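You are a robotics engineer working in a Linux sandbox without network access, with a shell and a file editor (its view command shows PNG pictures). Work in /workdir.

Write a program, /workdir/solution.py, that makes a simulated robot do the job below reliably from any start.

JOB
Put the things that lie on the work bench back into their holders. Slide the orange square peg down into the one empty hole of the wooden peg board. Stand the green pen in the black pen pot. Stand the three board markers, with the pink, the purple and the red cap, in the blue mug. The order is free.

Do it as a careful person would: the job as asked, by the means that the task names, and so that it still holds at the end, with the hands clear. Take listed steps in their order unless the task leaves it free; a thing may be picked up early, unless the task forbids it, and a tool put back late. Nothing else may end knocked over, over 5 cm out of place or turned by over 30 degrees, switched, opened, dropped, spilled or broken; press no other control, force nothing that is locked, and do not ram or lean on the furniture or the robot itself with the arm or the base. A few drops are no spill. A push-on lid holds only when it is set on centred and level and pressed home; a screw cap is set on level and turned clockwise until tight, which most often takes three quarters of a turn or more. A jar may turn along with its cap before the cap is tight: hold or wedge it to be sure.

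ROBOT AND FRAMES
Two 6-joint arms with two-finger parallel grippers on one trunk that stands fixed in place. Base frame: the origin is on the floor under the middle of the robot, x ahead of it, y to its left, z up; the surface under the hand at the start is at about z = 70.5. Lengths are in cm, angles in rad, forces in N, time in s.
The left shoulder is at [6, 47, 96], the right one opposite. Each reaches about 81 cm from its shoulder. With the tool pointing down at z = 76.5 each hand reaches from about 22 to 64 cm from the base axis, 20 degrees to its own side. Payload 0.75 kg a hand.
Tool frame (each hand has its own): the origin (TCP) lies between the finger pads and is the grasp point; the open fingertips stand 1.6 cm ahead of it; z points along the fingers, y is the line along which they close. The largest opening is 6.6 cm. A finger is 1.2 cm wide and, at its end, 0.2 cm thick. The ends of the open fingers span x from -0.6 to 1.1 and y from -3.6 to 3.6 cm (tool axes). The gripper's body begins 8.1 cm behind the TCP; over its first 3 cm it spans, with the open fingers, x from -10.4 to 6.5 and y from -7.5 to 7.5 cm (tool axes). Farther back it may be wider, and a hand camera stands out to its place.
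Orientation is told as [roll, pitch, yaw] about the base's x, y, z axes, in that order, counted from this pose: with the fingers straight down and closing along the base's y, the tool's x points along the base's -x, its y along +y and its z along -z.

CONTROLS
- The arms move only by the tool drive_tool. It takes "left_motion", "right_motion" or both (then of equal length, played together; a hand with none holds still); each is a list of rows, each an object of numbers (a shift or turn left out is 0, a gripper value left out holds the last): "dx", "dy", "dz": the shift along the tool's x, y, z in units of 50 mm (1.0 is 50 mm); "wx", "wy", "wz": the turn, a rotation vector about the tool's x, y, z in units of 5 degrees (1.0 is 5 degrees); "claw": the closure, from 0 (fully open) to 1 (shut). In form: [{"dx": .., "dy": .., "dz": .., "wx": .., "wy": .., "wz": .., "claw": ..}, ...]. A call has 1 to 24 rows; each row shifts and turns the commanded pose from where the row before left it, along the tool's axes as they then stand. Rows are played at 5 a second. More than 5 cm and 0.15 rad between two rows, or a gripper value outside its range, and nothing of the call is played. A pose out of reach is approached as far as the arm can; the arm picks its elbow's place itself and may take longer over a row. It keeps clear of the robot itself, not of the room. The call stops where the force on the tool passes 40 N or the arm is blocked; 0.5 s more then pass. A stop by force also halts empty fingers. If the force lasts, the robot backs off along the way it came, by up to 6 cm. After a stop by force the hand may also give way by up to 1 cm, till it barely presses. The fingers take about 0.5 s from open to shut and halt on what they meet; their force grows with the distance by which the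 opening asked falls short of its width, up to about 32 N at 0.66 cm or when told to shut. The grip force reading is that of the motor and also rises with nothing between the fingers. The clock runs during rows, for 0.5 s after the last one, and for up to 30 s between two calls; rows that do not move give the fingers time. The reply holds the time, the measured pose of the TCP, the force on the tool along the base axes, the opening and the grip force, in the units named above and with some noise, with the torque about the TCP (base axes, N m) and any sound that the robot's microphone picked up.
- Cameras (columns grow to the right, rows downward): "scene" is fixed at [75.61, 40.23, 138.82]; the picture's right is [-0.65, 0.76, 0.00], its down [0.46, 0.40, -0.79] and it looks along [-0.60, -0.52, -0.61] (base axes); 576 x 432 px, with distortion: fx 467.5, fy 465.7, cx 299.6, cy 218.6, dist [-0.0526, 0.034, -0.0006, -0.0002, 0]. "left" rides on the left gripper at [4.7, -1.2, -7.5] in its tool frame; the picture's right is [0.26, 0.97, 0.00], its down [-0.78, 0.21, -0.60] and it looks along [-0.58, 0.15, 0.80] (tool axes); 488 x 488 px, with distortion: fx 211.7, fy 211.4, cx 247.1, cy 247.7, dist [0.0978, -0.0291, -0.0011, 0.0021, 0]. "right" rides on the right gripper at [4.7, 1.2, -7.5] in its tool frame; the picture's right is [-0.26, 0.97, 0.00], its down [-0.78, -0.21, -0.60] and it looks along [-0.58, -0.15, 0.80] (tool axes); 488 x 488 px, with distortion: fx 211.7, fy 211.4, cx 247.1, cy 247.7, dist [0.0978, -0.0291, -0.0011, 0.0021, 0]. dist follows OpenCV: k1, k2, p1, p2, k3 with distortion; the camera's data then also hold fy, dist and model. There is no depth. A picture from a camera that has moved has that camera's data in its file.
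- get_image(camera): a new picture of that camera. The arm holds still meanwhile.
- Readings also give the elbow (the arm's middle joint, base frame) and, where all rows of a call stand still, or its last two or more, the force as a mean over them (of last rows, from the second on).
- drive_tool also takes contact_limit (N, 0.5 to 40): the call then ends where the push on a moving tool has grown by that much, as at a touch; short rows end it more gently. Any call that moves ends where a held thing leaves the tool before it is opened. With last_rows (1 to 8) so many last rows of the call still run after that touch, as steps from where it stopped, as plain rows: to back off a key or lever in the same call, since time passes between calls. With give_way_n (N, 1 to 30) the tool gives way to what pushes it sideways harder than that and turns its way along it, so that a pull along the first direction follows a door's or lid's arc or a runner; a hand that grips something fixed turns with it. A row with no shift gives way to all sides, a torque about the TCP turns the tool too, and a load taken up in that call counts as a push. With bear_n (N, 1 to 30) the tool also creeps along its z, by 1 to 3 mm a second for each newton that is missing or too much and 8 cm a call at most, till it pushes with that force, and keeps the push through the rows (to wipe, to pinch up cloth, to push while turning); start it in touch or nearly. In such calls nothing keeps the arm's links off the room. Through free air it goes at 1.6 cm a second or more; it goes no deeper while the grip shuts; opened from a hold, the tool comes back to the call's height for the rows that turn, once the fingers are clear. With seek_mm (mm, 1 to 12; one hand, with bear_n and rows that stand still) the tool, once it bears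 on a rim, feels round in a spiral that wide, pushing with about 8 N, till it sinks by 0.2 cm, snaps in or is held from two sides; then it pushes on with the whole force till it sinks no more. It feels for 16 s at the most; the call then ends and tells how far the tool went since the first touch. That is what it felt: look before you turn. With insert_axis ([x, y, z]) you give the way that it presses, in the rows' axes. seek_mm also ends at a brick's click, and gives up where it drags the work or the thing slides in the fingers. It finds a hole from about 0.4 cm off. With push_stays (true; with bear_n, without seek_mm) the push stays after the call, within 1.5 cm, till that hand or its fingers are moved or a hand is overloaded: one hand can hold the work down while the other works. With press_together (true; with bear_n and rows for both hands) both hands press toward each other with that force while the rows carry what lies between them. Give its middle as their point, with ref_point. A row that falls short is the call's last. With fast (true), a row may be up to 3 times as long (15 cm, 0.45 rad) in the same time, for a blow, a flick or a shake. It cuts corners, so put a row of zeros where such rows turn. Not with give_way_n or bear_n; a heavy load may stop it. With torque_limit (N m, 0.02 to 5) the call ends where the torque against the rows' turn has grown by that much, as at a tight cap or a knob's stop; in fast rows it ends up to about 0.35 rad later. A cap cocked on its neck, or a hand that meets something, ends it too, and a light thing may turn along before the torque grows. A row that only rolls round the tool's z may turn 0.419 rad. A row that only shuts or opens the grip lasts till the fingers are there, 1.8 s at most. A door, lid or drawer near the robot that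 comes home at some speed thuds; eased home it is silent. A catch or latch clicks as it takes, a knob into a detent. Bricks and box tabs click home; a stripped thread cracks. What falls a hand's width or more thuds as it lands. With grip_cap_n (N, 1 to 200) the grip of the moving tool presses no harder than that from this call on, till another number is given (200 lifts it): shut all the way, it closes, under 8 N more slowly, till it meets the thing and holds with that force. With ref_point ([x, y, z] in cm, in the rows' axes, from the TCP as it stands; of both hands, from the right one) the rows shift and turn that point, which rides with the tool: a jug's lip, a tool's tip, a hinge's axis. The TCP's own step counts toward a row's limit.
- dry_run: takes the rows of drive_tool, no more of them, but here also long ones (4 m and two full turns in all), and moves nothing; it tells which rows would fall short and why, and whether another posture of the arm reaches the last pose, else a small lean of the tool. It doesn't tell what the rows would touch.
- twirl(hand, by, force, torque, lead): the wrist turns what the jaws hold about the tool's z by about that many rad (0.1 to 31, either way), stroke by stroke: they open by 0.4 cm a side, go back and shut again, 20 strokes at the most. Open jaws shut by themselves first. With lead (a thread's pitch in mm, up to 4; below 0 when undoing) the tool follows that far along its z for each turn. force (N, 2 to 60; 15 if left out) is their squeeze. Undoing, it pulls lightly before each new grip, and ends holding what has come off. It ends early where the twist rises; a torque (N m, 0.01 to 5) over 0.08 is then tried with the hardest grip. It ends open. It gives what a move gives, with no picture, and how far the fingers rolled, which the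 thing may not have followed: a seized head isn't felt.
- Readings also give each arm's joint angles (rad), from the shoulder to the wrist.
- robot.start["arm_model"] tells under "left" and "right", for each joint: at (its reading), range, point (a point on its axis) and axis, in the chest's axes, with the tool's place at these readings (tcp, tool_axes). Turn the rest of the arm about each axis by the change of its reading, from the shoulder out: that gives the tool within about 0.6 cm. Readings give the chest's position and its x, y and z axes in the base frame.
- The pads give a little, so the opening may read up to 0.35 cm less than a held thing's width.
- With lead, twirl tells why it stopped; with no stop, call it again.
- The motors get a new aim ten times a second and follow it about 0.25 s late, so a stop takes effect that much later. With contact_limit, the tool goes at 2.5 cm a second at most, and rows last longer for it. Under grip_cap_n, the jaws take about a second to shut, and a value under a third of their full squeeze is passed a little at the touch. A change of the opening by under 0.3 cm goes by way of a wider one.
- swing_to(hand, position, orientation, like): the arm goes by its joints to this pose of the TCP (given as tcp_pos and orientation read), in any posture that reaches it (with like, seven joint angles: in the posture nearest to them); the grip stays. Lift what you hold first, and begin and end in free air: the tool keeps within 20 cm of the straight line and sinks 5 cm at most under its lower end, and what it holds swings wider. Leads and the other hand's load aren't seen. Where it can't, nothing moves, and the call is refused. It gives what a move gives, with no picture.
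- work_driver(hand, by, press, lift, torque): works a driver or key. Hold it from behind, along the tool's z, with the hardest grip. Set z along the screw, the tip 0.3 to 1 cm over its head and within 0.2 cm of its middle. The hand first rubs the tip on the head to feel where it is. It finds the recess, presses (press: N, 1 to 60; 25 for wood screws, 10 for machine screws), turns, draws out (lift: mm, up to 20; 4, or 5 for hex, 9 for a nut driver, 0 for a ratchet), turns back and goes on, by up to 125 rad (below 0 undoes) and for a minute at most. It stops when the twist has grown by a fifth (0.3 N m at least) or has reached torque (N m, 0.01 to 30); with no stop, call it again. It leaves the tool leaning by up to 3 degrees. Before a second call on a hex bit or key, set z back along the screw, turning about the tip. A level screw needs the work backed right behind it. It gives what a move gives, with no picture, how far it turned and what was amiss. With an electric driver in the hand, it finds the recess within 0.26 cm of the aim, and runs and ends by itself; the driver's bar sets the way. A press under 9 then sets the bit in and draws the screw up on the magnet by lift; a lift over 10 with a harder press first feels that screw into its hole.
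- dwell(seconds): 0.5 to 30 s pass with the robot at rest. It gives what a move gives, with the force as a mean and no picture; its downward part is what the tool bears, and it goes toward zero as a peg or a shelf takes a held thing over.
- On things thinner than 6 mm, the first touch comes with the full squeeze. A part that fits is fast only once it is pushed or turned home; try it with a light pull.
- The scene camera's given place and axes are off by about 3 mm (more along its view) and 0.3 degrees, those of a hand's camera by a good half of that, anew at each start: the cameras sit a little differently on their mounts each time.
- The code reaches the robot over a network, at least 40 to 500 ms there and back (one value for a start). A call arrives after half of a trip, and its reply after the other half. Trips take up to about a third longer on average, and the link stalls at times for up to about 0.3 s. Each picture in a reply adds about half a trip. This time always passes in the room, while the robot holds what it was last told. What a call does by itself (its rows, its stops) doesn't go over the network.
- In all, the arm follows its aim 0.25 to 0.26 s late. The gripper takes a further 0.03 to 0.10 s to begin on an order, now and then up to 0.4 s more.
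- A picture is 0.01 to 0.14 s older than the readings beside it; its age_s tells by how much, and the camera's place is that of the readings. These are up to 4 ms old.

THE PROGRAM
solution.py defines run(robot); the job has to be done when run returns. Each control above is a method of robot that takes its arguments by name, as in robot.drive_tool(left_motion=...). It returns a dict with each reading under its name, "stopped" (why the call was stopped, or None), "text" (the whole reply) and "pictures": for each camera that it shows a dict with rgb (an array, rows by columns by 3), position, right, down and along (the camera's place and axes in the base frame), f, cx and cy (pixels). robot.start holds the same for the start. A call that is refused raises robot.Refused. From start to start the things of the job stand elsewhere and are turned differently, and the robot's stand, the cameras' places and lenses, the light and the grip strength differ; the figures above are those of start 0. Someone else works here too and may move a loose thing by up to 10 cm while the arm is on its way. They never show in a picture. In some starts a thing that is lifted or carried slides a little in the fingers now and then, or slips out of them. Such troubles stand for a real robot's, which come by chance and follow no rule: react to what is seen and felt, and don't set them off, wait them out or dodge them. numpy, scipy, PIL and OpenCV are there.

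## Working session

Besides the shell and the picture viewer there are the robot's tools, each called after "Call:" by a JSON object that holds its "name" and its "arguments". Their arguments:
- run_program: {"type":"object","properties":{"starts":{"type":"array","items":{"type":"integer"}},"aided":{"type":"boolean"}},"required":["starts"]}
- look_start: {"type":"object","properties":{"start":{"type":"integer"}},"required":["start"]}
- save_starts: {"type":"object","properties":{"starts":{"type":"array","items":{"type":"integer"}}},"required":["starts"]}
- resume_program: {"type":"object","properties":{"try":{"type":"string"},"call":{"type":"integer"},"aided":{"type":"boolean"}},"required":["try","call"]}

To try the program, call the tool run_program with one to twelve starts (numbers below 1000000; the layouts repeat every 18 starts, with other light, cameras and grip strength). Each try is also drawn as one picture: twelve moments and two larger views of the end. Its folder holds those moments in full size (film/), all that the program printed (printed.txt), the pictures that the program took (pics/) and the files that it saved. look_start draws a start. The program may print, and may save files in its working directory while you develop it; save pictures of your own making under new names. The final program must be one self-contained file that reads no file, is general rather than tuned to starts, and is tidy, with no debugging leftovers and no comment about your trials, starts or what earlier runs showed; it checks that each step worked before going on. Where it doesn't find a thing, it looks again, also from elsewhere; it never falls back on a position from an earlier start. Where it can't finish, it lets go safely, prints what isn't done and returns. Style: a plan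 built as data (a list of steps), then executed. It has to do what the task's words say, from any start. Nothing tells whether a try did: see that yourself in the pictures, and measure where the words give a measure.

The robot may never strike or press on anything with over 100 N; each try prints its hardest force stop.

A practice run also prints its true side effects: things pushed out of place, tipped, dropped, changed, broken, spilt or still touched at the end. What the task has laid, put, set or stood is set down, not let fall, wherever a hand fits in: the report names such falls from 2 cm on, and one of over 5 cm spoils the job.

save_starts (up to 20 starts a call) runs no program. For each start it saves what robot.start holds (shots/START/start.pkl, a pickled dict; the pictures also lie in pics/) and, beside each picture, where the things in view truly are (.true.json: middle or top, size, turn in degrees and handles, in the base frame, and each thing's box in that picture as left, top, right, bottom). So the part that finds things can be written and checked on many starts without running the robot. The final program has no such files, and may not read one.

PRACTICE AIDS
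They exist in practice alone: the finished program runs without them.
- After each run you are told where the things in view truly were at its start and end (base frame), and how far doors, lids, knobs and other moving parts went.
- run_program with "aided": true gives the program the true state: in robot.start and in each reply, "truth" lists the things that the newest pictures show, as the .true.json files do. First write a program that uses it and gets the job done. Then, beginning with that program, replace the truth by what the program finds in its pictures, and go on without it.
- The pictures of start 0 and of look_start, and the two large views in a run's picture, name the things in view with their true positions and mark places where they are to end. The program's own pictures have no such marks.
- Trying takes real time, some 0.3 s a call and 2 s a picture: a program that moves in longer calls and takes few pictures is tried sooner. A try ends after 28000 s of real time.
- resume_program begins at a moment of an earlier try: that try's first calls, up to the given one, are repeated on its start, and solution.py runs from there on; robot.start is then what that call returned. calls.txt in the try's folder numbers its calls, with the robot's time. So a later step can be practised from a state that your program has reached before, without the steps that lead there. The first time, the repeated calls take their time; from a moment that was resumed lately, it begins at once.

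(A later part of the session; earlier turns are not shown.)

View /workdir/dev/a.png

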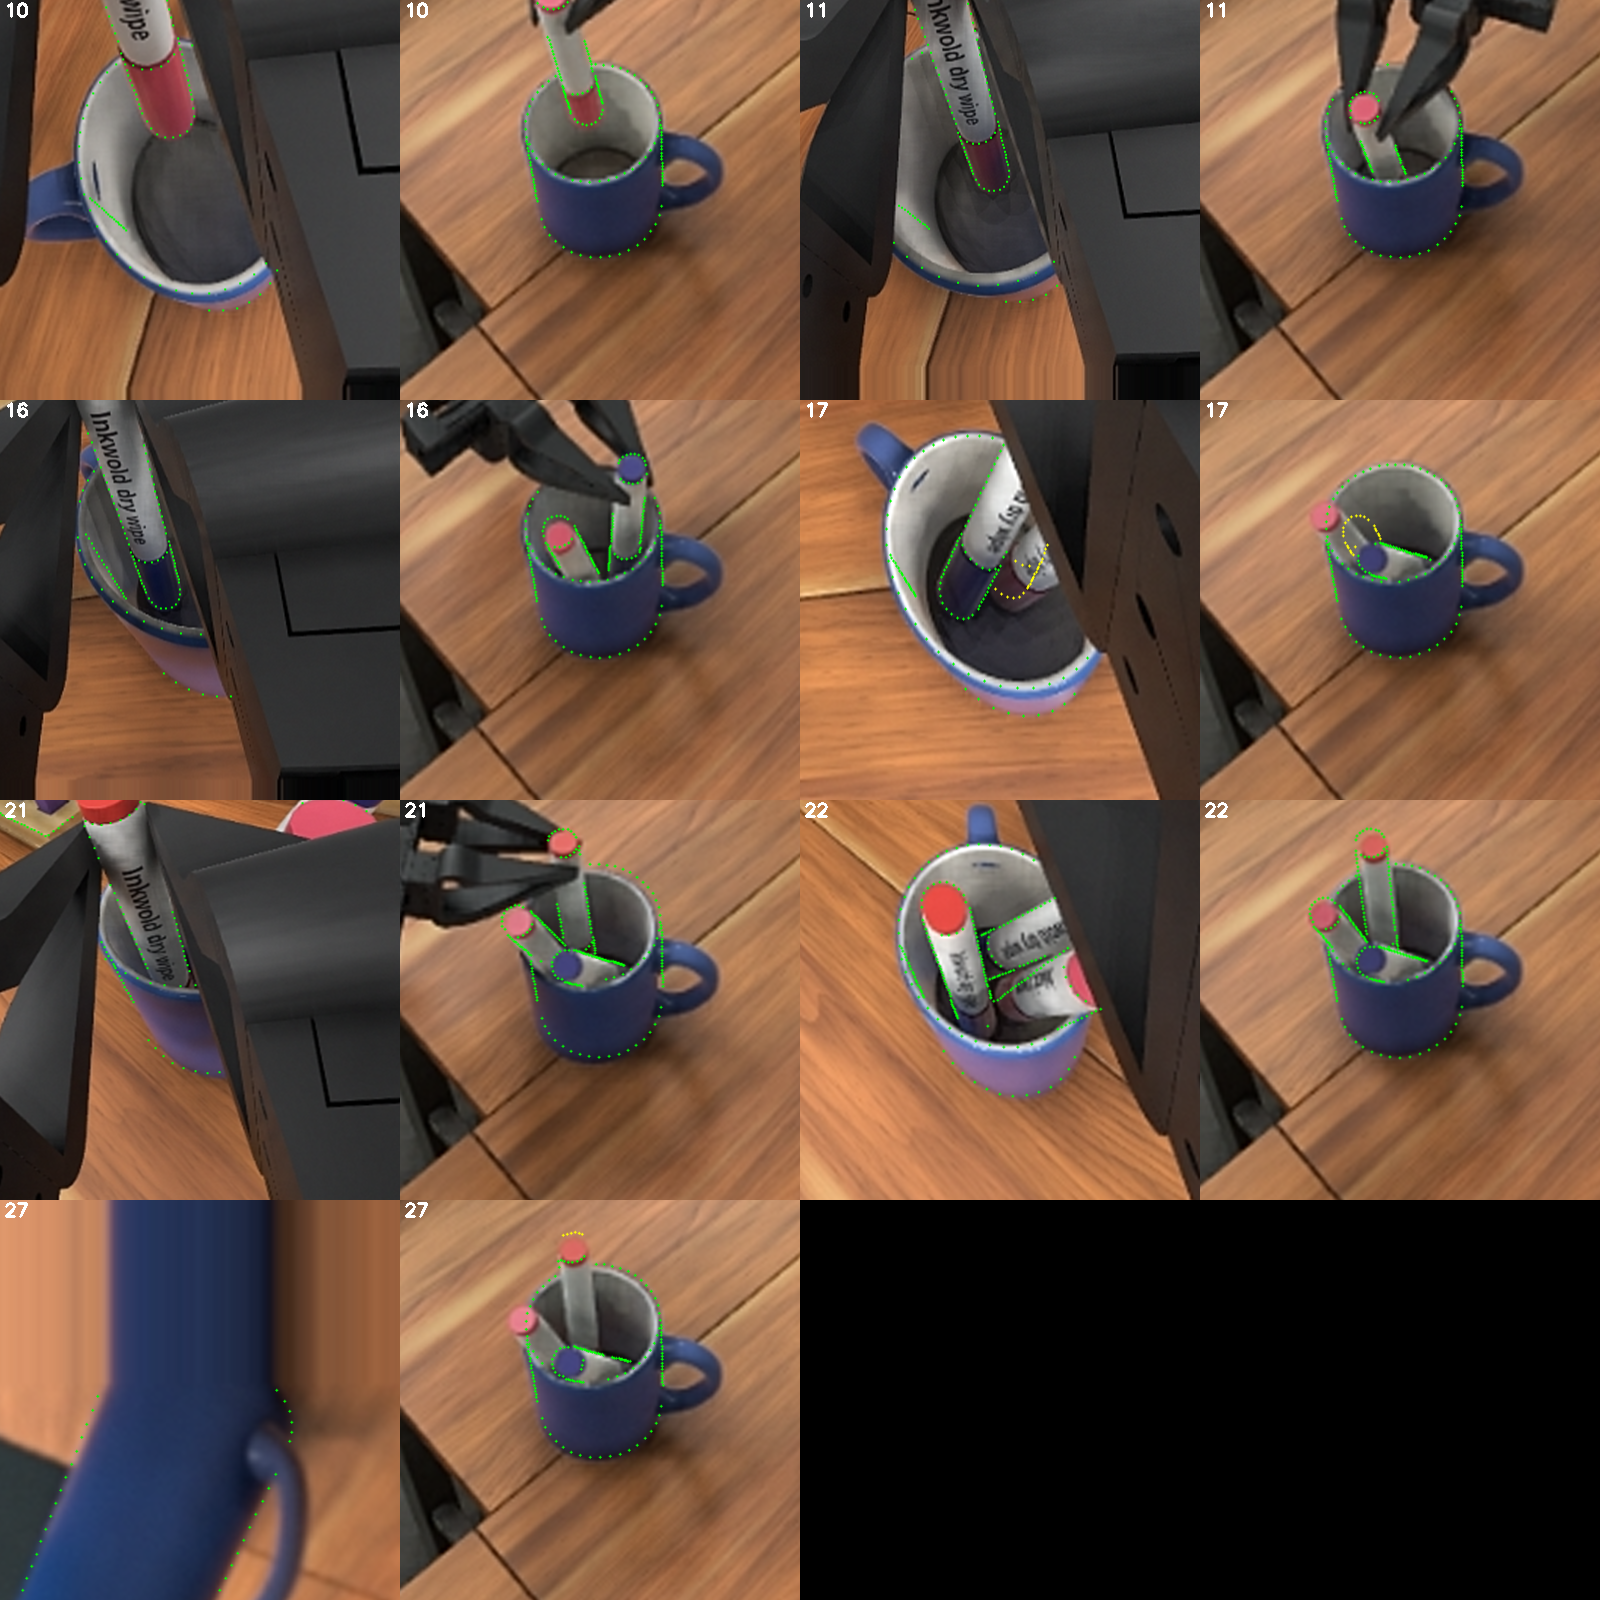

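```bash
cd /workdir && ls && ls src dev runs && wc -l src/*.py
```

```text
dev
pics
runs
shots
solution.py
src
start0
dev:
a.png
b.png
base.py
build.sh
c.png
err3.pkl
err7.pkl
fing.py
hands.png
kin.py
logs.py
lst.py
o0.png
o1.png
o10.png
o11.png
o12.png
o13.png
o14.png
o15.png
o16.png
o17.png
o2.png
o3.png
o4.png
o5.png
o6.png
o7.png
o8.png
o9.png
p1.py
p2.py
p3.py
p4.py
plan1.py
probe_arm.py
probe_arm2.py
reg.py
replay.py
scene0.png
scene1.png
scene2.png
show.py
sol.py
t1.py
t2.py
t3.py
t4.py
t5.py
t6.py
t7.py
v1_debug.py

runs:
002_start0
003_start3
003_start7
004_start0
005_start0
006_start0
007_start1

src:
a_geometry.py
b_pictures.py
c_models.py
d_arms.py
e_sight.py
f_planner.py
g_job.py
z_debug.py
  166 src/a_geometry.py
  239 src/b_pictures.py
  405 src/c_models.py
  237 src/d_arms.py
  185 src/e_sight.py
  251 src/f_planner.py
  272 src/g_job.py
   64 src/z_debug.py
 1819 total
```

```bash
cd /workdir && cat src/a_geometry.py src/b_pictures.py
```

```text
"""Put a peg, a pen and three markers that lie on a work bench back into their holders.

All poses are 4 x 4 matrices, in cm, in the frame in which the scene camera sees the bench.
The hands are tied to that frame by matching the bench's grain between their cameras and the
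scene camera. Things are found by fitting models of them to the pictures.
"""
from dataclasses import dataclass
from functools import cached_property
from itertools import product

import cv2
import numpy as np
from scipy.ndimage import maximum_filter1d, median_filter, minimum_filter1d
from scipy.optimize import least_squares
from scipy.spatial import ConvexHull
from scipy.spatial.transform import Rotation

BENCH = 70.5
EX, EY, EZ = np.eye(3)


class Trouble(Exception):
    """A step did not work out; the text tells how."""


# ---------------------------------------------------------------- geometry

def norm(vectors):
    return np.linalg.norm(vectors, axis=-1)


def unit(vectors):
    return vectors / np.maximum(norm(vectors), 1e-9)[..., None]


def ramp(value, low, high):
    return np.clip((value - low) / (high - low), 0, 1)


def frame(rotation=None, origin=(0, 0, 0)):
    """A pose, or a stack of them."""
    rotation, origin = np.eye(3) if rotation is None else rotation, np.asarray(origin)
    pose = np.zeros(np.broadcast_shapes(rotation.shape[:-2], origin.shape[:-1]) + (4, 4))
    pose[..., :3, :3], pose[..., :3, 3], pose[..., 3, 3] = rotation, origin, 1
    return pose


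def inverse(pose):
    return np.linalg.inv(pose)


def carry(pose, points):
    """Points given in a pose's own axes, in the outer ones."""
    points = np.asarray(points, float)
    origin = pose[..., :3, 3] if points.ndim == 1 else pose[..., None, :3, 3]
    return points @ np.swapaxes(pose[..., :3, :3], -1, -2) + origin


def shifted(pose, by):
    return frame(pose[..., :3, :3], pose[..., :3, 3] + by)


def spin(vectors):
    turns = Rotation.from_rotvec(np.reshape(vectors, (-1, 3))).as_matrix()
    return turns.reshape(np.shape(vectors) + (3,))


def spin_of(rotations):
    return Rotation.from_matrix(rotations).as_rotvec()


def about(axis, angles):
    return spin(np.multiply.outer(angles, axis))


def twist(six):
    return frame(spin(six[3:]), six[:3])


def difference(pose, other):
    """The shift and the turn that lead from the other pose to this one."""
    turn = spin_of(pose[..., :3, :3] @ np.swapaxes(other[..., :3, :3], -1, -2))
    return np.concatenate([pose[..., :3, 3] - other[..., :3, 3], turn], -1)


def apart(pose, other):
    """How far two poses differ at points a hand's width from their origins."""
    change = difference(pose, other)
    return norm(change[..., :3]) + 8 * norm(change[..., 3:])


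def circle(count):
    angles = np.arange(count) * 2 * np.pi / count
    return np.stack([np.cos(angles), np.sin(angles), np.zeros(count)], -1)


def corners(xs, ys, zs):
    return np.array(list(product(xs, ys, zs)), float)


def drum(radius, heights, sides=12):
    return np.vstack([circle(sides) * radius + height * EZ for height in heights])


def balls(centres, radius):
    return np.c_[centres, np.full(len(centres), radius)]


def segment_gap(spheres, starts, ends):
    """For each segment, its distance from the nearest of the spheres."""
    along, offsets = (ends - starts)[:, None], spheres[:, :3] - starts[:, None]
    share = np.clip((offsets * along).sum(-1) / (along * along).sum(-1), 0, 1)
    return (norm(offsets - share[..., None] * along) - spheres[:, 3]).min(-1, initial=np.inf)


@dataclass
class Solid:
    """A convex body: its corners and the planes of its faces."""
    points: np.ndarray
    planes: np.ndarray

    @classmethod
    def around(cls, points):
        return cls(points, np.unique(ConvexHull(points).equations.round(4), axis=0))

    def at(self, pose):
        return type(self)(carry(pose, self.points), self.planes @ inverse(pose))

    def gap(self, points):
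        return (points @ self.planes[:, :3].T + self.planes[:, 3]).max(-1)

    @cached_property
    def ball(self):
        middle = self.points.mean(0)
        return middle, norm(self.points - middle).max() + 1

    def is_within(self, eye, direction, angle):
        """Whether the body may reach into this cone of sight."""
        offset, radius = self.ball[0] - eye, self.ball[1]
        distance = np.sqrt(offset @ offset)
        return distance < radius or (np.arccos(0.9999 * offset @ direction / distance)
                                     < angle + np.arcsin(radius / distance))

    def hides(self, eye, points, grow):
        """Which of the points lie behind the body or in it, with the body grown a little."""
        start = self.planes[:, :3] @ eye + self.planes[:, 3] - grow
        rate = (points - eye) @ self.planes[:, :3].T
        meet = -start / np.where(np.abs(rate) < 1e-9, 1e-9, rate)
        enter = np.where(rate <= -1e-9, meet, 0).max(-1)
        leave = np.where(rate > -1e-9, meet, 1).min(-1)
        return np.maximum(enter, 0) < np.minimum(leave, 1)


class Beaker(Solid):
    """An upright drum that is open at the top, so that what stands in it shows through there."""

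    def hides(self, eye, points, grow):
        rim = self.points[len(self.points) // 2:]
        mouth = rim.mean(0)
        radius = norm(rim[0] - mouth) - 0.4
        share = (eye[2] - mouth[2]) / np.maximum(eye[2] - points[:, 2:], 1e-3)
        through = (norm(eye + share * (points - eye) - mouth) < radius - grow) & (eye[2] > mouth[2])
        inside = norm((points - mouth)[:, :2]) < radius + 0.3
        return super().hides(eye, points, grow) & ~(through & inside)


# ---------------------------------------------------------------- pictures

# Hues as (log red/green, log green/blue), counted from the hue of the bench's wood.
HUES = {"pink": (0.36, -0.55), "red": (0.55, -0.3), "purple": (-0.36, -0.9),
        "green": (-0.75, 0.0), "orange": (0.17, 0.45), "beige": (-0.26, -0.07),
        "grey": (-0.41, -0.41)}
LAYERS = list(HUES) + ["blue", "white", "dark", "shade"]


def blur(image, sigma):
    return cv2.GaussianBlur(image, (0, 0), sigma)


class View:
    """A picture, its camera's pose and the parts of the robot that block the sight."""

    def __init__(self, picture, screens=(), slack=0.0):
        self.rgb = picture["rgb"].astype(np.float32)
        u, _, v = np.linalg.svd(np.array([picture[k] for k in ("right", "down", "along")]).T)
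        self.pose = frame(u @ v, picture["position"])
        self.focal = np.array([picture["f"], picture.get("fy", picture["f"])])
        self.centre = np.array([picture["cx"], picture["cy"]])
        self.dist = np.array(picture.get("dist", np.zeros(5)), float)
        self.size = np.array(self.rgb.shape[1::-1])
        self.screens = list(screens)
        self.slack = slack
        self.wood_hue = None

    @property
    def eye(self):
        return self.pose[:3, 3]

    def project(self, points):
        local = (points - self.eye) @ self.pose[:3, :3]
        depth = np.maximum(local[..., 2], 1e-3)
        x, y = np.clip(local[..., 0] / depth, -2, 2), np.clip(local[..., 1] / depth, -2, 2)
        k1, k2, p1, p2, k3 = self.dist
        r2 = x * x + y * y
        bounded = np.minimum(r2, 2.6)
        gain = 1 + bounded * (k1 + bounded * (k2 + bounded * k3))
        return np.stack([x * gain + 2 * p1 * x * y + p2 * (r2 + 2 * x * x),
                         y * gain + 2 * p2 * x * y + p1 * (r2 + 2 * y * y)],
                        -1) * self.focal + self.centre

    def rays(self, pixels):
        matrix = np.array([[self.focal[0], 0, self.centre[0]],
                           [0, self.focal[1], self.centre[1]], [0, 0, 1]])
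        flat = cv2.undistortPoints(pixels.reshape(-1, 1, 2).astype(float), matrix, self.dist)[:, 0]
        return unit(np.c_[flat, np.ones(len(flat))]) @ self.pose[:3, :3].T

    def on_level(self, pixels, height):
        rays = self.rays(pixels)
        return self.eye + rays * ((height - self.eye[2]) / np.minimum(rays[:, 2:], -0.05))

    def within(self, pixels, border=2):
        return ((pixels > border) & (pixels < self.size - 1 - border)).all(-1)

    def sees(self, points, others=(), margin=0.0):
        seen = self.within(self.project(points)) & ((points - self.eye) @ self.pose[:3, 2] > 1)
        if seen.any():
            sights = unit(points[seen] - self.eye)
            middle = unit(sights.mean(0))
            spread = np.arccos(np.clip(sights @ middle, -1, 1)).max()
            for solid, grow in (*product(self.screens, [2 * self.slack]), *product(others, [0.1])):
                if solid.is_within(self.eye, middle, spread):
                    seen &= ~solid.hides(self.eye, points, grow + margin)
        return seen

    def tones(self, sigma):
        logs = np.log(blur(self.rgb, sigma) + 6)
        return (logs[..., 0] - logs[..., 1], logs[..., 1] - logs[..., 2],
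                (logs[..., 0] + logs[..., 1]) / 2)

    @cached_property
    def open_area(self):
        grid = np.stack(np.meshgrid(*(np.arange(3, n - 3, 6) for n in self.size)), -1)
        seen = self.sees(self.on_level(grid, BENCH), margin=0.3).reshape(grid.shape[:2])
        return cv2.resize(seen.astype(np.float32), tuple(self.size)) > 0.99

    @cached_property
    def wood(self):
        """Where the picture shows the bench's wood."""
        a, b, light = self.tones(1.0)
        brown = (a > 0.2) & (b > 0.15) & (a < 0.9) & (b < 0.9) & (light > 3.5) & self.open_area
        if brown.sum() < 500:
            return np.zeros(a.shape, bool)
        a, b = a / np.median(a[brown]), b / np.median(b[brown])
        mask = (a > 0.5) & (a < 1.6) & (b > 0.35) & (b < 1.65) & self.open_area
        mask = cv2.morphologyEx(mask.astype(np.uint8), cv2.MORPH_CLOSE, np.ones((3, 3)))
        return cv2.erode(mask, np.ones((5, 5)), borderValue=0) > 0

    def hue_of_wood(self):
        a, b, _ = self.tones(1.0)
        return np.array([np.median(a[self.wood]), np.median(b[self.wood])])

    def of_wood_nearby(self, image):
        """The value that the image has on the wood around each pixel."""
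        weight = self.wood.astype(np.float32)
        usual = np.median(image[self.wood] if self.wood.any() else image)
        total, weight = (cv2.resize(v, None, fx=1 / 8, fy=1 / 8, interpolation=cv2.INTER_AREA)
                         for v in (image * weight, weight))
        wide = (blur(total, 4) + 0.02 * usual) / (blur(weight, 4) + 0.02)
        filled = (total + 0.1 * wide) / (weight + 0.1)
        return cv2.resize(blur(median_filter(filled, 11), 1), tuple(self.size))

    @cached_property
    def layers(self):
        """For each name in LAYERS, how much each pixel looks like it."""
        a, b, light = self.tones(0.6)
        hue = self.hue_of_wood() if self.wood_hue is None else self.wood_hue
        a, b = a - np.float32(hue[0]), b - np.float32(hue[1])
        glare_a, glare_b = (np.clip(self.of_wood_nearby(v), -0.2, 0.2) for v in (a, b))
        light = light - self.of_wood_nearby(light)
        x, y = a - glare_a, b - glare_b
        found = {}
        for name, (p, q) in HUES.items():
            if name not in ("orange", "beige"):
                p, q = p - glare_a, q - glare_b
            size = np.hypot(p, q)
            along, across = (x * p + y * q) / size ** 2, (x * q - y * p) / size
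            width = 0.08 + 0.15 * size * np.clip(along, 0, 2)
            found[name] = ramp(along, 0.15, 0.85) * np.exp(-(across / width) ** 4)
            if name in ("grey", "beige"):
                found[name] *= ramp(along, 1.8, 1.4)
        found["purple"] *= ramp(b, -0.45, -0.7)
        found["blue"] = ramp(b, -0.42, -0.65) * ramp(a, 0.1, -0.1)
        found["pink"] *= ramp(a, -0.05, 0.12)
        found["beige"] *= ramp(light, -0.9, -0.4)
        found["white"] = found["grey"] * ramp(light, -0.7, -0.1)
        found["dark"] = (ramp(light, -0.05, -0.65) * ramp(x + y, 0.05, -0.25)
                         * ramp(np.maximum(-a - b, 2.5 * np.abs(a - b)), 1.3, 1.0))
        found["shade"] = ramp(light, 0.3, -0.5)
        return np.stack([found[name] for name in LAYERS]).astype(np.float32)

    def read(self, pixels, layer=None):
        """The values of layers, or else the colours, at a table of pixels."""
        pixels = np.clip(pixels, 0, self.size - 1).astype(np.float32)
        if layer is None:
            return cv2.remap(self.rgb, pixels, None, cv2.INTER_LINEAR)
        pixels[..., 1] += layer * self.size[1]
        return cv2.remap(self.layers.reshape(-1, self.size[0]), pixels, None, cv2.INTER_LINEAR)


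class GrainMap:
    """The bench's grain seen from above; tells where a hand's camera truly is."""

    CELL, CORNER, SHAPE, SCALES = 0.15, np.array([12.0, -57.0]), (440, 760), (0.45, 0.18)

    def __init__(self, view):
        cells = np.stack(np.indices(self.SHAPE), -1) * self.CELL + self.CORNER
        self.grid = np.dstack([cells, np.full(self.SHAPE, BENCH)]).astype(np.float32)
        light, valid = self.flatten(view)
        self.bare = valid
        self.levels = []
        for scale in self.SCALES:
            grain, weight = self.band(light, valid, scale)
            self.levels.append(np.dstack([grain, *np.gradient(grain, self.CELL),
                                          cv2.erode(weight, np.ones((3, 3)))]))

    def flatten(self, view):
        offset = self.grid - view.eye
        distance = norm(offset)
        u, v = np.moveaxis(view.project(self.grid).astype(np.float32), -1, 0)
        light = np.where(self.CELL * view.focal[0] / distance > 1.8,
                         cv2.remap(view.tones(1.2)[2], u, v, cv2.INTER_LINEAR),
                         cv2.remap(view.tones(0.3)[2], u, v, cv2.INTER_LINEAR))
        valid = cv2.remap(view.wood.astype(np.uint8), u, v, cv2.INTER_NEAREST) > 0
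        valid &= offset @ view.pose[:3, 2] > 0.4 * distance
        valid &= distance ** 2 < 0.55 * (view.eye[2] - BENCH) * view.focal[0]
        return light, valid

    def band(self, light, valid, scale):
        weight, sigma = valid.astype(np.float32), scale / self.CELL

        def mean(image, width):
            return blur(image * weight, width) / (blur(weight, width) + 1e-4)

        grain = mean(light, sigma) - mean(light, 3 * sigma)
        weight = weight * (blur(weight, sigma) > 0.85)
        return grain * weight / (np.sqrt(mean(grain ** 2, 8 * sigma)) + 0.008), weight

    def look_up(self, level, x, y):
        u, v = ((np.atleast_2d(c) - o) / self.CELL for c, o in zip((y, x), self.CORNER[::-1]))
        return cv2.remap(self.levels[level], u.astype(np.float32), v.astype(np.float32),
                         cv2.INTER_LINEAR).reshape(x.shape + (4,))

    def samples(self, view, flat, level, count):
        grain, weight = self.band(*flat, self.SCALES[level])
        chosen = np.random.default_rng(0).permutation(np.flatnonzero(weight))[:count]
        return carry(inverse(view.pose), self.grid.reshape(-1, 3)[chosen]), grain.ravel()[chosen]

    def align(self, level, rays, grain, pose, guess, rounds):
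        """Gives the pose, how well the grain matches, on how many samples, and the pose's weight."""
        prior = np.diag([10.0] * 3 + [1000.0] * 3)
        for _ in range(rounds):
            reach = rays @ pose[:3, :3].T
            reach *= (BENCH - pose[2, 3]) / np.minimum(reach[:, 2:], -1e-3)
            known = self.look_up(level, *(reach + pose[:3, 3]).T[:2])
            used, miss = known[:, 3] > 0.99, grain - known[:, 0]
            slope = np.c_[known[:, 1:3], -(known[:, 1:3] * reach[:, :2]).sum(1) / reach[:, 2]]
            jacobian = np.c_[slope, np.cross(reach, slope)]
            weighted = jacobian.T * (used / (1 + miss ** 2))
            weight = weighted @ jacobian
            pull = weighted @ miss + prior @ difference(guess, pose)
            step = 1.5 * np.linalg.solve(weight + prior, pull)
            pose = frame(spin(step[3:]) @ pose[:3, :3], pose[:3, 3] + step[:3])
        a, b = grain[used], known[used, 0]
        return pose, a @ b / np.sqrt((a @ a) * (b @ b) + 1e-9), used.sum(), weight

    def locate(self, view, span):
        """The camera's pose and its weight, sought within span degrees of the view's; or None."""
        guess = view.pose
        flat = self.flatten(view)
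        rays, grain = self.samples(view, flat, 0, 3000)
        if len(grain) < 1500:
            return None
        tilts = np.radians(np.arange(-span, span + 1))
        turns = spin(corners(tilts, tilts, tilts[::2]))
        reach = np.einsum("kij,nj->ikn", turns, rays[:700] @ guess[:3, :3].T, optimize=True)
        reach *= (BENCH - guess[2, 3]) / np.minimum(reach[2], -1e-3)
        known = self.look_up(0, reach[0] + guess[0, 3], reach[1] + guess[1, 3])[..., 0]
        scores = known @ grain[:700] / np.sqrt((known ** 2).sum(1) + 30)
        tries = [self.align(0, rays, grain, frame(turns[i] @ guess[:3, :3], guess[:3, 3]), guess, 12)
                 for i in np.argsort(-scores)[:span]]
        view.pose = max(tries, key=lambda found: found[1] * np.sqrt(found[2]))[0]
        rays, grain = self.samples(view, self.flatten(view), 1, 20000)
        pose, match, count, weight = view.pose, 0, 0, None
        if len(grain) > 1500:
            pose, match, count, weight = self.align(1, rays, grain, view.pose, guess, 15)
        view.pose = guess
        return (pose, weight) if match > 0.6 and count > 2500 else None

    def is_bare(self, points):
        """The share of these points that lie over plain bench."""
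        cells = ((points[:, :2] - self.CORNER) / self.CELL).astype(int)
        cells = np.clip(cells, 0, np.array(self.SHAPE) - 1)
        return self.bare[cells[:, 0], cells[:, 1]].mean()
```

```bash
cd /workdir && cat src/c_models.py
```

```text
# ---------------------------------------------------------------- models of the things

OUTLINE, MARK, WIRE = range(3)
LYING = about(EY, np.pi / 2)


class Model:
    """Edges and coloured spots by which a thing is known, and the room it takes."""

    def __init__(self, anchor, stances, symmetry=1):
        self.anchor = anchor        # a colour and the place on the thing where it shows
        self.stances = stances      # the ways it can rest on the bench
        self.symmetry = symmetry    # how often it repeats in a full turn; 0 if round
        self.edges = np.zeros((0, 15))
        self.spots = np.zeros((0, 5))
        self.solids = []            # what it hides from sight
        self.inserts = []           # those of the solids that also hide its own edges
        self.spheres = None         # what the hands must keep clear of

    def edge(self, kind, colour, points, tangent, normal=EZ, other=EZ, radius=0.0):
        columns = [np.broadcast_to(v, points.shape) for v in (points, tangent, normal, other)]
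        tail = np.tile([radius, kind, LAYERS.index(colour)], (len(points), 1))
        self.edges = np.vstack([self.edges, np.hstack(columns + [tail])])

    def wire(self, colour, points, tangent, radius):
        for sign in (1, -1):
            self.edge(WIRE, colour, points, sign * tangent, radius=radius)

    def tube(self, colour, radius, low, high, step=0.4):
        self.wire(colour, np.arange(low + step / 2, high, step)[:, None] * EZ, EZ, radius)

    def end(self, colour, radius, height, facing, kind=OUTLINE, count=20):
        ring = circle(count)
        self.edge(kind, colour, ring * radius + height * EZ, np.cross(EZ, ring), ring, facing * EZ)

    def box(self, colour, half, step):
        for axis, a, b in product(range(3), (1, -1), (1, -1)):
            along, first, second = np.roll(np.eye(3), -axis, 0)
            length = half[axis] - 0.15
            places = np.linspace(-length, length, int(2 * length / step) + 2)[:, None] * along
            self.edge(OUTLINE, colour, places + (a * first + b * second) * half, along,
                      a * first, b * second)

    def panel(self, colour, centre, half, step):
        for out in circle(4):
            along = np.cross(EZ, out)
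            length = np.abs(along) @ half - 0.2
            places = np.linspace(-length, length, int(2 * length / step) + 2)[:, None] * along
            self.edge(MARK, colour, places + out * half + centre, along, EZ, out)

    def spot(self, colour, weight, points):
        points = np.atleast_2d(points)
        tail = np.tile([LAYERS.index(colour), weight / len(points)], (len(points), 1))
        self.spots = np.vstack([self.spots, np.hstack([points, tail])])

    def spots_for(self, poses, view):
        return carry(poses, self.spots[:, :3])

    def seen_edges(self, pose, view, others):
        """Points on the edges in sight, their outward directions and their colours."""
        points, tangent, normal, other = np.split(self.edges[:, :12], 4, 1)
        radius, kind, layer = self.edges[:, 12:].T
        sight = unit(points - carry(inverse(pose), view.eye))
        side = np.cross(tangent, sight)
        first, second = (normal * sight).sum(1) < -0.02, (other * sight).sum(1) < -0.02
        shown = np.select([kind == OUTLINE, kind == MARK],
                          [first != second, (normal * sight).sum(1) < -0.25], True)
        shown &= norm(side) > 0.12
        hint = np.where((kind == MARK)[:, None], other, normal + other)
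        side = unit(side) * np.where(kind == WIRE, 1, np.sign((side * hint).sum(1)))[:, None]
        points = carry(pose, points + side * radius[:, None])[shown]
        seen = view.sees(points, [*others, *(solid.at(pose) for solid in self.inserts)])
        return (points[seen], (side[shown] @ pose[:3, :3].T)[seen], layer[shown][seen].astype(int),
                seen.mean() if len(seen) else 0.0)


class Rod(Model):
    """A long thing along its z. grips: (end that goes down, distance from the other end, cost)."""

    square = False

    def __init__(self, anchor, length, radius, grips):
        super().__init__(anchor, [frame(LYING, (0, 0, BENCH + radius))])
        self.length, self.radius, self.grips = length, radius, grips
        self.solids = [Solid.around(drum(radius * 1.05, [-length / 2, length / 2], 8))]
        self.spheres = balls(np.linspace(-EZ, EZ, 18) * (length - radius) / 2, radius)

    def spots_for(self, poses, view):
        """On a round rod the spots beside the axis are laid across the line of sight."""
        if self.square:
            return super().spots_for(poses, view)
        across = unit(np.cross(poses[..., :3, 2], poses[..., :3, 3] - view.eye))
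        return carry(poses, self.spots[:, :3] * EZ) + self.spots[:, 1:2] * across[..., None, :]

    def ends(self, pose):
        return carry(pose, [-self.length / 2 * EZ, self.length / 2 * EZ])


class Marker(Rod):
    def __init__(self, colour):
        super().__init__((colour, 5 * EZ), 14.25, 0.87,
                         [(1, 2.0, 0.0), (1, 2.8, 0.3), (-1, 2.2, 1.2)])
        self.tube("white", 0.85, -6.5, 2.8)
        self.tube(colour, 0.9, 3.0, 7.0, 0.3)
        self.end(colour, 0.85, 7.1, 1)
        self.end(colour, 0.88, 2.9, -1, MARK)
        self.end(colour, 0.8, -6.65, 1, MARK)
        self.end(colour, 0.75, -7.1, -1)
        self.spot("white", 0.4, corners([0], [-0.4, 0.4], np.linspace(-5, 2, 6)))
        self.spot(colour, 0.4, corners([0], [0], [3.8, 5, 6.4]))
        self.spot(colour, 0.2, corners([0], [-0.3, 0.3], [-6.95]))
        self.spot(colour, -0.3, corners([0], [0], [0.5, 1.8, 8.2]))
        self.spot(colour, -0.3, corners([0], [-1.7, 1.7], [4, 6]))


class Pen(Rod):
    def __init__(self):
        super().__init__(("green", 2 * EZ), 14.2, 0.5, [(-1, 2.2, 0.0), (-1, 2.9, 0.3), (1, 3.0, 1.5)])
        self.tube("green", 0.5, -1.9, 5.9, 0.3)
        self.tube("dark", 0.45, -5.0, -2.1)
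        self.end("green", 0.48, -2.0, -1, MARK)
        self.end("green", 0.45, 6.0, 1, MARK)
        self.spot("green", 0.75, corners([0], [0], np.linspace(-1.5, 5.5, 8)))
        self.spot("dark", 0.25, corners([0], [0], [-4.6, -3.7, -2.8]))
        self.spot("green", -0.3, corners([0], [0], [-4, -3, 7]))
        self.spot("green", -0.7, corners([0], [-1.4, 1.4], [-1, 2, 5]))


def post(centre, heights):
    return balls(corners([-0.8, 0.8], [-0.8, 0.8], heights) + centre, 0.45)


class Peg(Rod):
    square = True

    def __init__(self):
        super().__init__(("orange", 0 * EZ), 7.5, 1.1, [(1, 2.0, 0.0), (-1, 2.0, 0.0)])
        self.stances.insert(0, frame(None, (0, 0, BENCH + 3.75)))
        self.symmetry = 2
        self.box("orange", np.array([1.1, 1.1, 3.75]), 0.3)
        self.spot("orange", 1.0, corners([-0.6, 0.6], [-0.6, 0.6], [-3.2, -1, 1, 2.6]))
        self.spot("orange", -0.6, corners([0], [0], [-6, 6]))
        self.solids = [Solid.around(corners([-1.1, 1.1], [-1.1, 1.1], [-3.75, 3.75]))]
        self.spheres = post(0, np.linspace(-3.4, 3.4, 7))


class Cup(Model):
    def __init__(self, anchor, radius, height, floor, inner):
        super().__init__(anchor, [frame(None, (0, 0, BENCH))], 0)
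        self.height, self.floor, self.inner = height, floor, inner
        self.solids = [Beaker.around(drum(radius, [0, height], 16))]
        self.spheres = balls(drum(radius - 0.2, np.arange(height - 0.2, 0, -1.5), 22), 0.3)


class Mug(Cup):
    """Its handle points along its x."""

    HANDLE = circle(14)[np.r_[-4:5]][:, [0, 2, 1]] * 2.5 + (4.6, 0, 5.4)

    def __init__(self):
        super().__init__(("grey", 9.5 * EZ), 3.9, 9.5, 1.0, 3.45)
        ring = circle(48)
        self.tube("blue", 3.88, 0.8, 8.5)
        self.end("blue", 3.8, 0.2, -1, count=40)
        self.edge(MARK, "grey", ring * 3.8 + 9.5 * EZ, np.cross(EZ, ring), EZ, ring)
        self.spot("grey", 0.7, circle(12) * 3.3 + 9.5 * EZ)
        self.spot("grey", -0.5, circle(12) * 4.5 + 9.5 * EZ)
        self.spot("blue", 0.7, circle(8) * 2.6 + 1.0 * EZ)
        self.spheres = np.vstack([self.spheres, balls(self.HANDLE, 1.0)])

    def oriented(self, pose, views, others):
        """The pose turned so that the handle lies where the pictures show blue."""
        turned = pose @ frame(about(EZ, np.arange(36) * np.pi / 18))
        points = carry(turned, self.HANDLE[2:-2]).reshape(-1, 3)
        votes = np.zeros(len(points))
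        for view in views:
            behind = view.eye + 2 * (points - view.eye)
            clear = view.sees(points, others) & ~self.solids[0].at(pose).hides(view.eye, behind, 0.2)
            votes += clear * (view.read(view.project(points)[None], LAYERS.index("blue"))[0] - 0.4)
        votes = votes.reshape(36, -1).sum(1)
        return turned[np.argmax(votes + 0.3 * (np.arange(36) == 0))]


class Pot(Cup):
    def __init__(self):
        super().__init__(("grey", 0.7 * EZ), 4.0, 9.8, 0.7, 3.6)
        ring = circle(48)
        self.wire("dark", ring * 3.82 + 9.6 * EZ, np.cross(EZ, ring), 0.2)
        self.end("grey", 3.95, 0.1, -1, count=48)
        self.end("grey", 3.95, 0.7, 1, count=48)
        self.spot("grey", 0.8, circle(12) * 3.2 + 0.6 * EZ)
        self.spot("dark", 0.4, circle(24) * 3.82 + 9.6 * EZ)
        self.spot("grey", -0.8, circle(12) * 4.9 + 0.4 * EZ)


class Board(Model):
    """The peg board; empty is the place of the empty hole along its y, once that is known."""

    height, floor, HOLES = 3.4, 0.8, (-5.5, 0.0, 5.5)

    def __init__(self, empty=None):
        top = self.height
        super().__init__(("beige", top * EZ + 2.5 * EX), [frame(None, (0, 0, BENCH))], 2)
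        self.empty = empty
        self.panel("beige", top * EZ, np.array([3.45, 8.95, 0]), 0.6)
        self.spot("beige", 1.0, corners([-2.6, 2.6], np.linspace(-8, 8, 7), [top]))
        self.spot("beige", -0.6, corners([-4.5, 4.5], [-7, 0, 7], [top]))
        self.spot("beige", -0.4, corners([-2, 2], [-10, 10], [top]))
        self.solids = [Solid.around(corners([-3.5, 3.5], [-9, 9], [0, top]))]
        self.spheres = balls(corners(np.linspace(-3, 3, 5), np.linspace(-8.5, 8.5, 13), [top - 0.6]), 0.7)
        for place in self.HOLES:
            if place == empty:
                self.panel("shade", (0, place, top), 1.25 * (EX + EY), 0.15)
                continue
            self.spheres = np.vstack([self.spheres, post(place * EY, np.linspace(top, 8, 5))])
            if empty is not None:
                self.inserts.append(Solid.around(
                    corners([-1.1, 1.1], [place - 1.1, place + 1.1], [top, 8.3])))
        self.solids += self.inserts

    def emptiness(self, pose, views, others):
        """For each hole: a dark opening speaks for it, the colour of a peg above it against."""
        votes = np.zeros(len(self.HOLES))
        for view, (index, place) in product(views, enumerate(self.HOLES)):
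            points = carry(pose, corners([-0.6, 0.6], [place - 0.6, place + 0.6], [self.height, 5.5, 7.5]))
            pixels = view.project(points)[None]
            blue, grey, beige = (view.read(pixels, LAYERS.index(name))[0]
                                 for name in ("blue", "white", "beige"))
            shade = view.read(pixels, LAYERS.index("shade"))[0] * (points[:, 2] < BENCH + 4)
            votes[index] += (view.sees(points, others) * (shade * (1 - blue) - blue - grey)).mean()
        return votes


# ---------------------------------------------------------------- fitting models to pictures

@dataclass
class Fit:
    pose: np.ndarray
    support: float      # how well the edges in sight agree with the pictures, 0 to 1
    fill: float         # how well the colours in sight agree
    seen: float         # the largest share of the edges that one picture has in sight

    @property
    def score(self):
        return (2 * self.support + min(self.fill + 0.2, 1.1)) / 3 * (self.seen > 0.25)


def freedom(shifts, turns):
    """Rows of (shift, turn) in which a pose may change; their lengths are the expected sizes."""
    return np.array([np.r_[s, 0, 0, 0] for s in shifts] + [np.r_[0, 0, 0, t] for t in turns])


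def on_bench(model, size):
    return freedom([size * EX, size * EY], [size * 0.3 * EZ] if model.symmetry else [])


def edge_profiles(view, pixels, normals, layer, window):
    """Places along each edge point's normal; how sharply the picture changes there, and how
    well the change fits the edge's colour."""
    step = max(0.5, window / 12)
    half, wide = int(np.ceil(window / step)), 5
    places = np.arange(-half - wide, half + wide + 1) * step
    line = pixels[:, None] + places[:, None] * normals[:, None]
    colours, values = view.read(line), view.read(line, layer[:, None])
    inner, outer = colours[:, wide - 2:-wide - 2], colours[:, wide + 2:2 - wide]
    change = norm(inner - outer) / ((inner + outer).mean(-1) / 2 + 60)
    inside = maximum_filter1d(values, wide, 1)[:, 2:2 * half + 3]
    outside = minimum_filter1d(values, wide, 1)[:, -2 * half - 3:-2]
    return places[wide:-wide], change, ramp(inside - outside, 0.05, 0.5)


def edge_offsets(view, pixels, normals, layer, window):
    """For each edge point: how far along its normal the picture's edge lies, and how sure."""
    places, change, fitting = edge_profiles(view, pixels, normals, layer, window)
    response = change * (0.08 + fitting)
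    peak = np.argmax(response * np.exp(-(places / window) ** 2), 1)
    rows = np.arange(len(peak))
    near = np.abs(np.arange(len(places)) - peak[:, None]) <= 3
    near = near * np.maximum(response - 0.6 * response[rows, peak][:, None], 0)
    trust = ramp(change[rows, peak], 0.04, 0.2) * (0.2 + 0.8 * fitting[rows, peak])
    return near @ places / (near.sum(1) + 1e-9), trust


def edge_pixels(view, points, outward):
    pixels = view.project(points)
    across = (view.project(points + 0.01 * outward) - pixels) / 0.01
    return pixels, unit(across), norm(across)


def judge(model, pose, views, others):
    support, fill, seen = np.array([0.0, 1.0]), np.array([0.0, 0.05]), 0.0
    colours, weights = model.spots[:, 3:].T
    for view in views:
        points, outward, layer, share = model.seen_edges(pose, view, others)
        if len(points) < 6:
            continue
        pixels, normals, scale = edge_pixels(view, points, outward)
        _, change, fitting = edge_profiles(view, pixels, normals, layer,
                                           np.clip(0.08 * np.median(scale), 0.5, 2))
        support += (ramp(change, 0.04, 0.16) * (0.25 + 0.75 * fitting)).max(1).sum(), len(points)
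        spots = model.spots_for(pose, view)
        counted = weights * view.sees(spots, others)
        fill += view.read(view.project(spots)[None], colours)[0] @ counted, counted[counted > 0].sum()
        seen = max(seen, share)
    return Fit(pose, support[0] / support[1], fill[0] / fill[1], seen)


def refine(model, guess, views, moves, reach, others=(), pivot=None):
    """Fits the model's edges to the views, changing the guess only by the given moves."""
    free = len(moves)
    pivot = guess[:3, 3] if pivot is None else pivot
    state, pose = np.zeros(free + 3 * len(views)), guess
    for span in np.r_[np.geomspace(reach, 0.15, 7), 0.15, 0.15]:
        weight, pull = np.eye(len(state)), -state
        for index, view in enumerate(views):
            points, outward, layer, _ = model.seen_edges(pose, view, others)
            if len(points) < 6:
                continue
            pixels, normals, scale = edge_pixels(view, points, outward)
            own = slice(free + 3 * index, free + 3 * index + 3)
            jacobian = np.zeros((len(points), len(state)))
            lever = points - pivot - state[:free] @ moves[:, :3]
            jacobian[:, :free] = scale[:, None] * np.c_[outward, np.cross(lever, outward)] @ moves.T
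            # Each picture may show the thing a little too fat and a little shifted.
            jacobian[:, own] = np.c_[np.full(len(points), 0.4), view.slack * scale[:, None] * normals]
            pixels = pixels + normals * (jacobian[:, own] @ state[own])[:, None]
            window = np.clip(span * np.median(scale), 2.5, 40)
            offset, trust = edge_offsets(view, pixels, normals, layer, window)
            trust = trust / (1 + (offset / (0.4 * window)) ** 2)
            weighted = jacobian.T * trust * 60 / max(len(points), 40)
            weight += weighted @ jacobian
            pull = pull + weighted @ offset
        state = state + np.linalg.solve(weight, pull)
        change = state[:free] @ moves
        pose = frame(None, pivot) @ twist(change) @ frame(None, -pivot) @ guess
    return judge(model, pose, views, others)


def best_guesses(model, poses, view, count):
    """The poses, well apart from each other, at which the model's spots match the view best."""
    pixels = view.project(model.spots_for(poses, view))
    scores = (view.read(pixels, model.spots[:, 3]) * view.within(pixels)) @ model.spots[:, 4]
    for _ in range(count):
        best = np.argmax(scores)
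        if scores[best] < 0.3:
            return
        yield poses[best]
        scores[norm(poses[:, :3, 3] - poses[best, :3, 3]) < 1.5] = 0


def in_work_area(points):
    return (points[..., 0] > 16) & (points[..., 0] < 70) & (np.abs(points[..., 1]) < 50)


def search(model, view, views, others):
    """Fits to all views of the model resting on the bench where one view shows its colour."""
    colour, spot = model.anchor
    pixels = np.argwhere(view.layers[LAYERS.index(colour)] * view.open_area > 0.35)[:, ::-1]
    yaws = np.arange(0, 2 * np.pi / model.symmetry, np.pi / 24) if model.symmetry else [0.0]
    for stance in model.stances if len(pixels) else ():
        height = carry(stance, spot)[2]
        anchors = view.on_level(pixels, height)
        anchors = np.unique(np.round(2 * anchors[in_work_area(anchors), :2]), axis=0) / 2
        anchors = np.random.default_rng(0).permutation(anchors)[:30000 // len(yaws)]
        if not len(anchors):
            continue
        rotations = (about(EZ, yaws) @ stance[:3, :3])[:, None]
        poses = frame(rotations, np.c_[anchors, np.full(len(anchors), height)] - rotations @ spot)
        standing = len(model.stances) > 1 and stance[2, 2] > 0.5
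        for guess in best_guesses(model, poses.reshape(-1, 4, 4), view, 5):
            for turn in (0, 0.5, -0.5) if standing else (0,):
                turned = frame(about(EZ, turn) @ guess[:3, :3], guess[:3, 3])
                fit = refine(model, turned, [view], on_bench(model, 2.0), 1.0, others)
                if fit.score > 0.5 and len(views) > 1:
                    fit = refine(model, fit.pose, views, on_bench(model, 1.0), 0.7, others)
                yield fit


def refine_standing(model, guess, views, others):
    ends = model.ends(guess)
    moves = freedom([0.5 * EX, 0.5 * EY, 0.15 * EZ], [0.06 * EX, 0.06 * EY])
    return refine(model, guess, views, moves, 0.6, others, ends[np.argmin(ends[:, 2])])


def search_cup(model, upward, cup, place, views, others):
    """Fits of a rod that stands anyhow in the cup at this place; upward is 1 or -1 for its z."""
    disc = (cup.inner - model.radius) * np.vstack([0 * EZ, circle(7) / 3, circle(14) / 1.5, circle(28)])
    feet = np.repeat(disc, len(disc), 0) + cup.floor * EZ
    axes = unit(np.tile(disc, (len(disc), 1)) + cup.height * EZ - feet)
    middles = place + feet + axes * model.length / 2 + model.radius * norm(axes[:, :2])[:, None] * EZ
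    first = unit(np.cross(EY, axes))
    poses = frame(np.stack([first, upward * np.cross(axes, first), upward * axes], -1), middles)
    colours, weights = model.spots[:, 3:].T
    scores = np.zeros(len(poses))
    for view in views:
        spots = model.spots_for(poses, view)
        seen = view.sees(spots.reshape(-1, 3), others).reshape(len(poses), -1)
        scores += (seen * (view.read(view.project(spots), colours) - 0.3 * (weights > 0))) @ weights
    ends = model.ends(poses)
    for _ in range(5):
        best = np.argmax(scores)
        yield refine_standing(model, poses[best], views, others)
        scores[norm(ends - ends[best]).max(-1) < 1.3] = -np.inf
```

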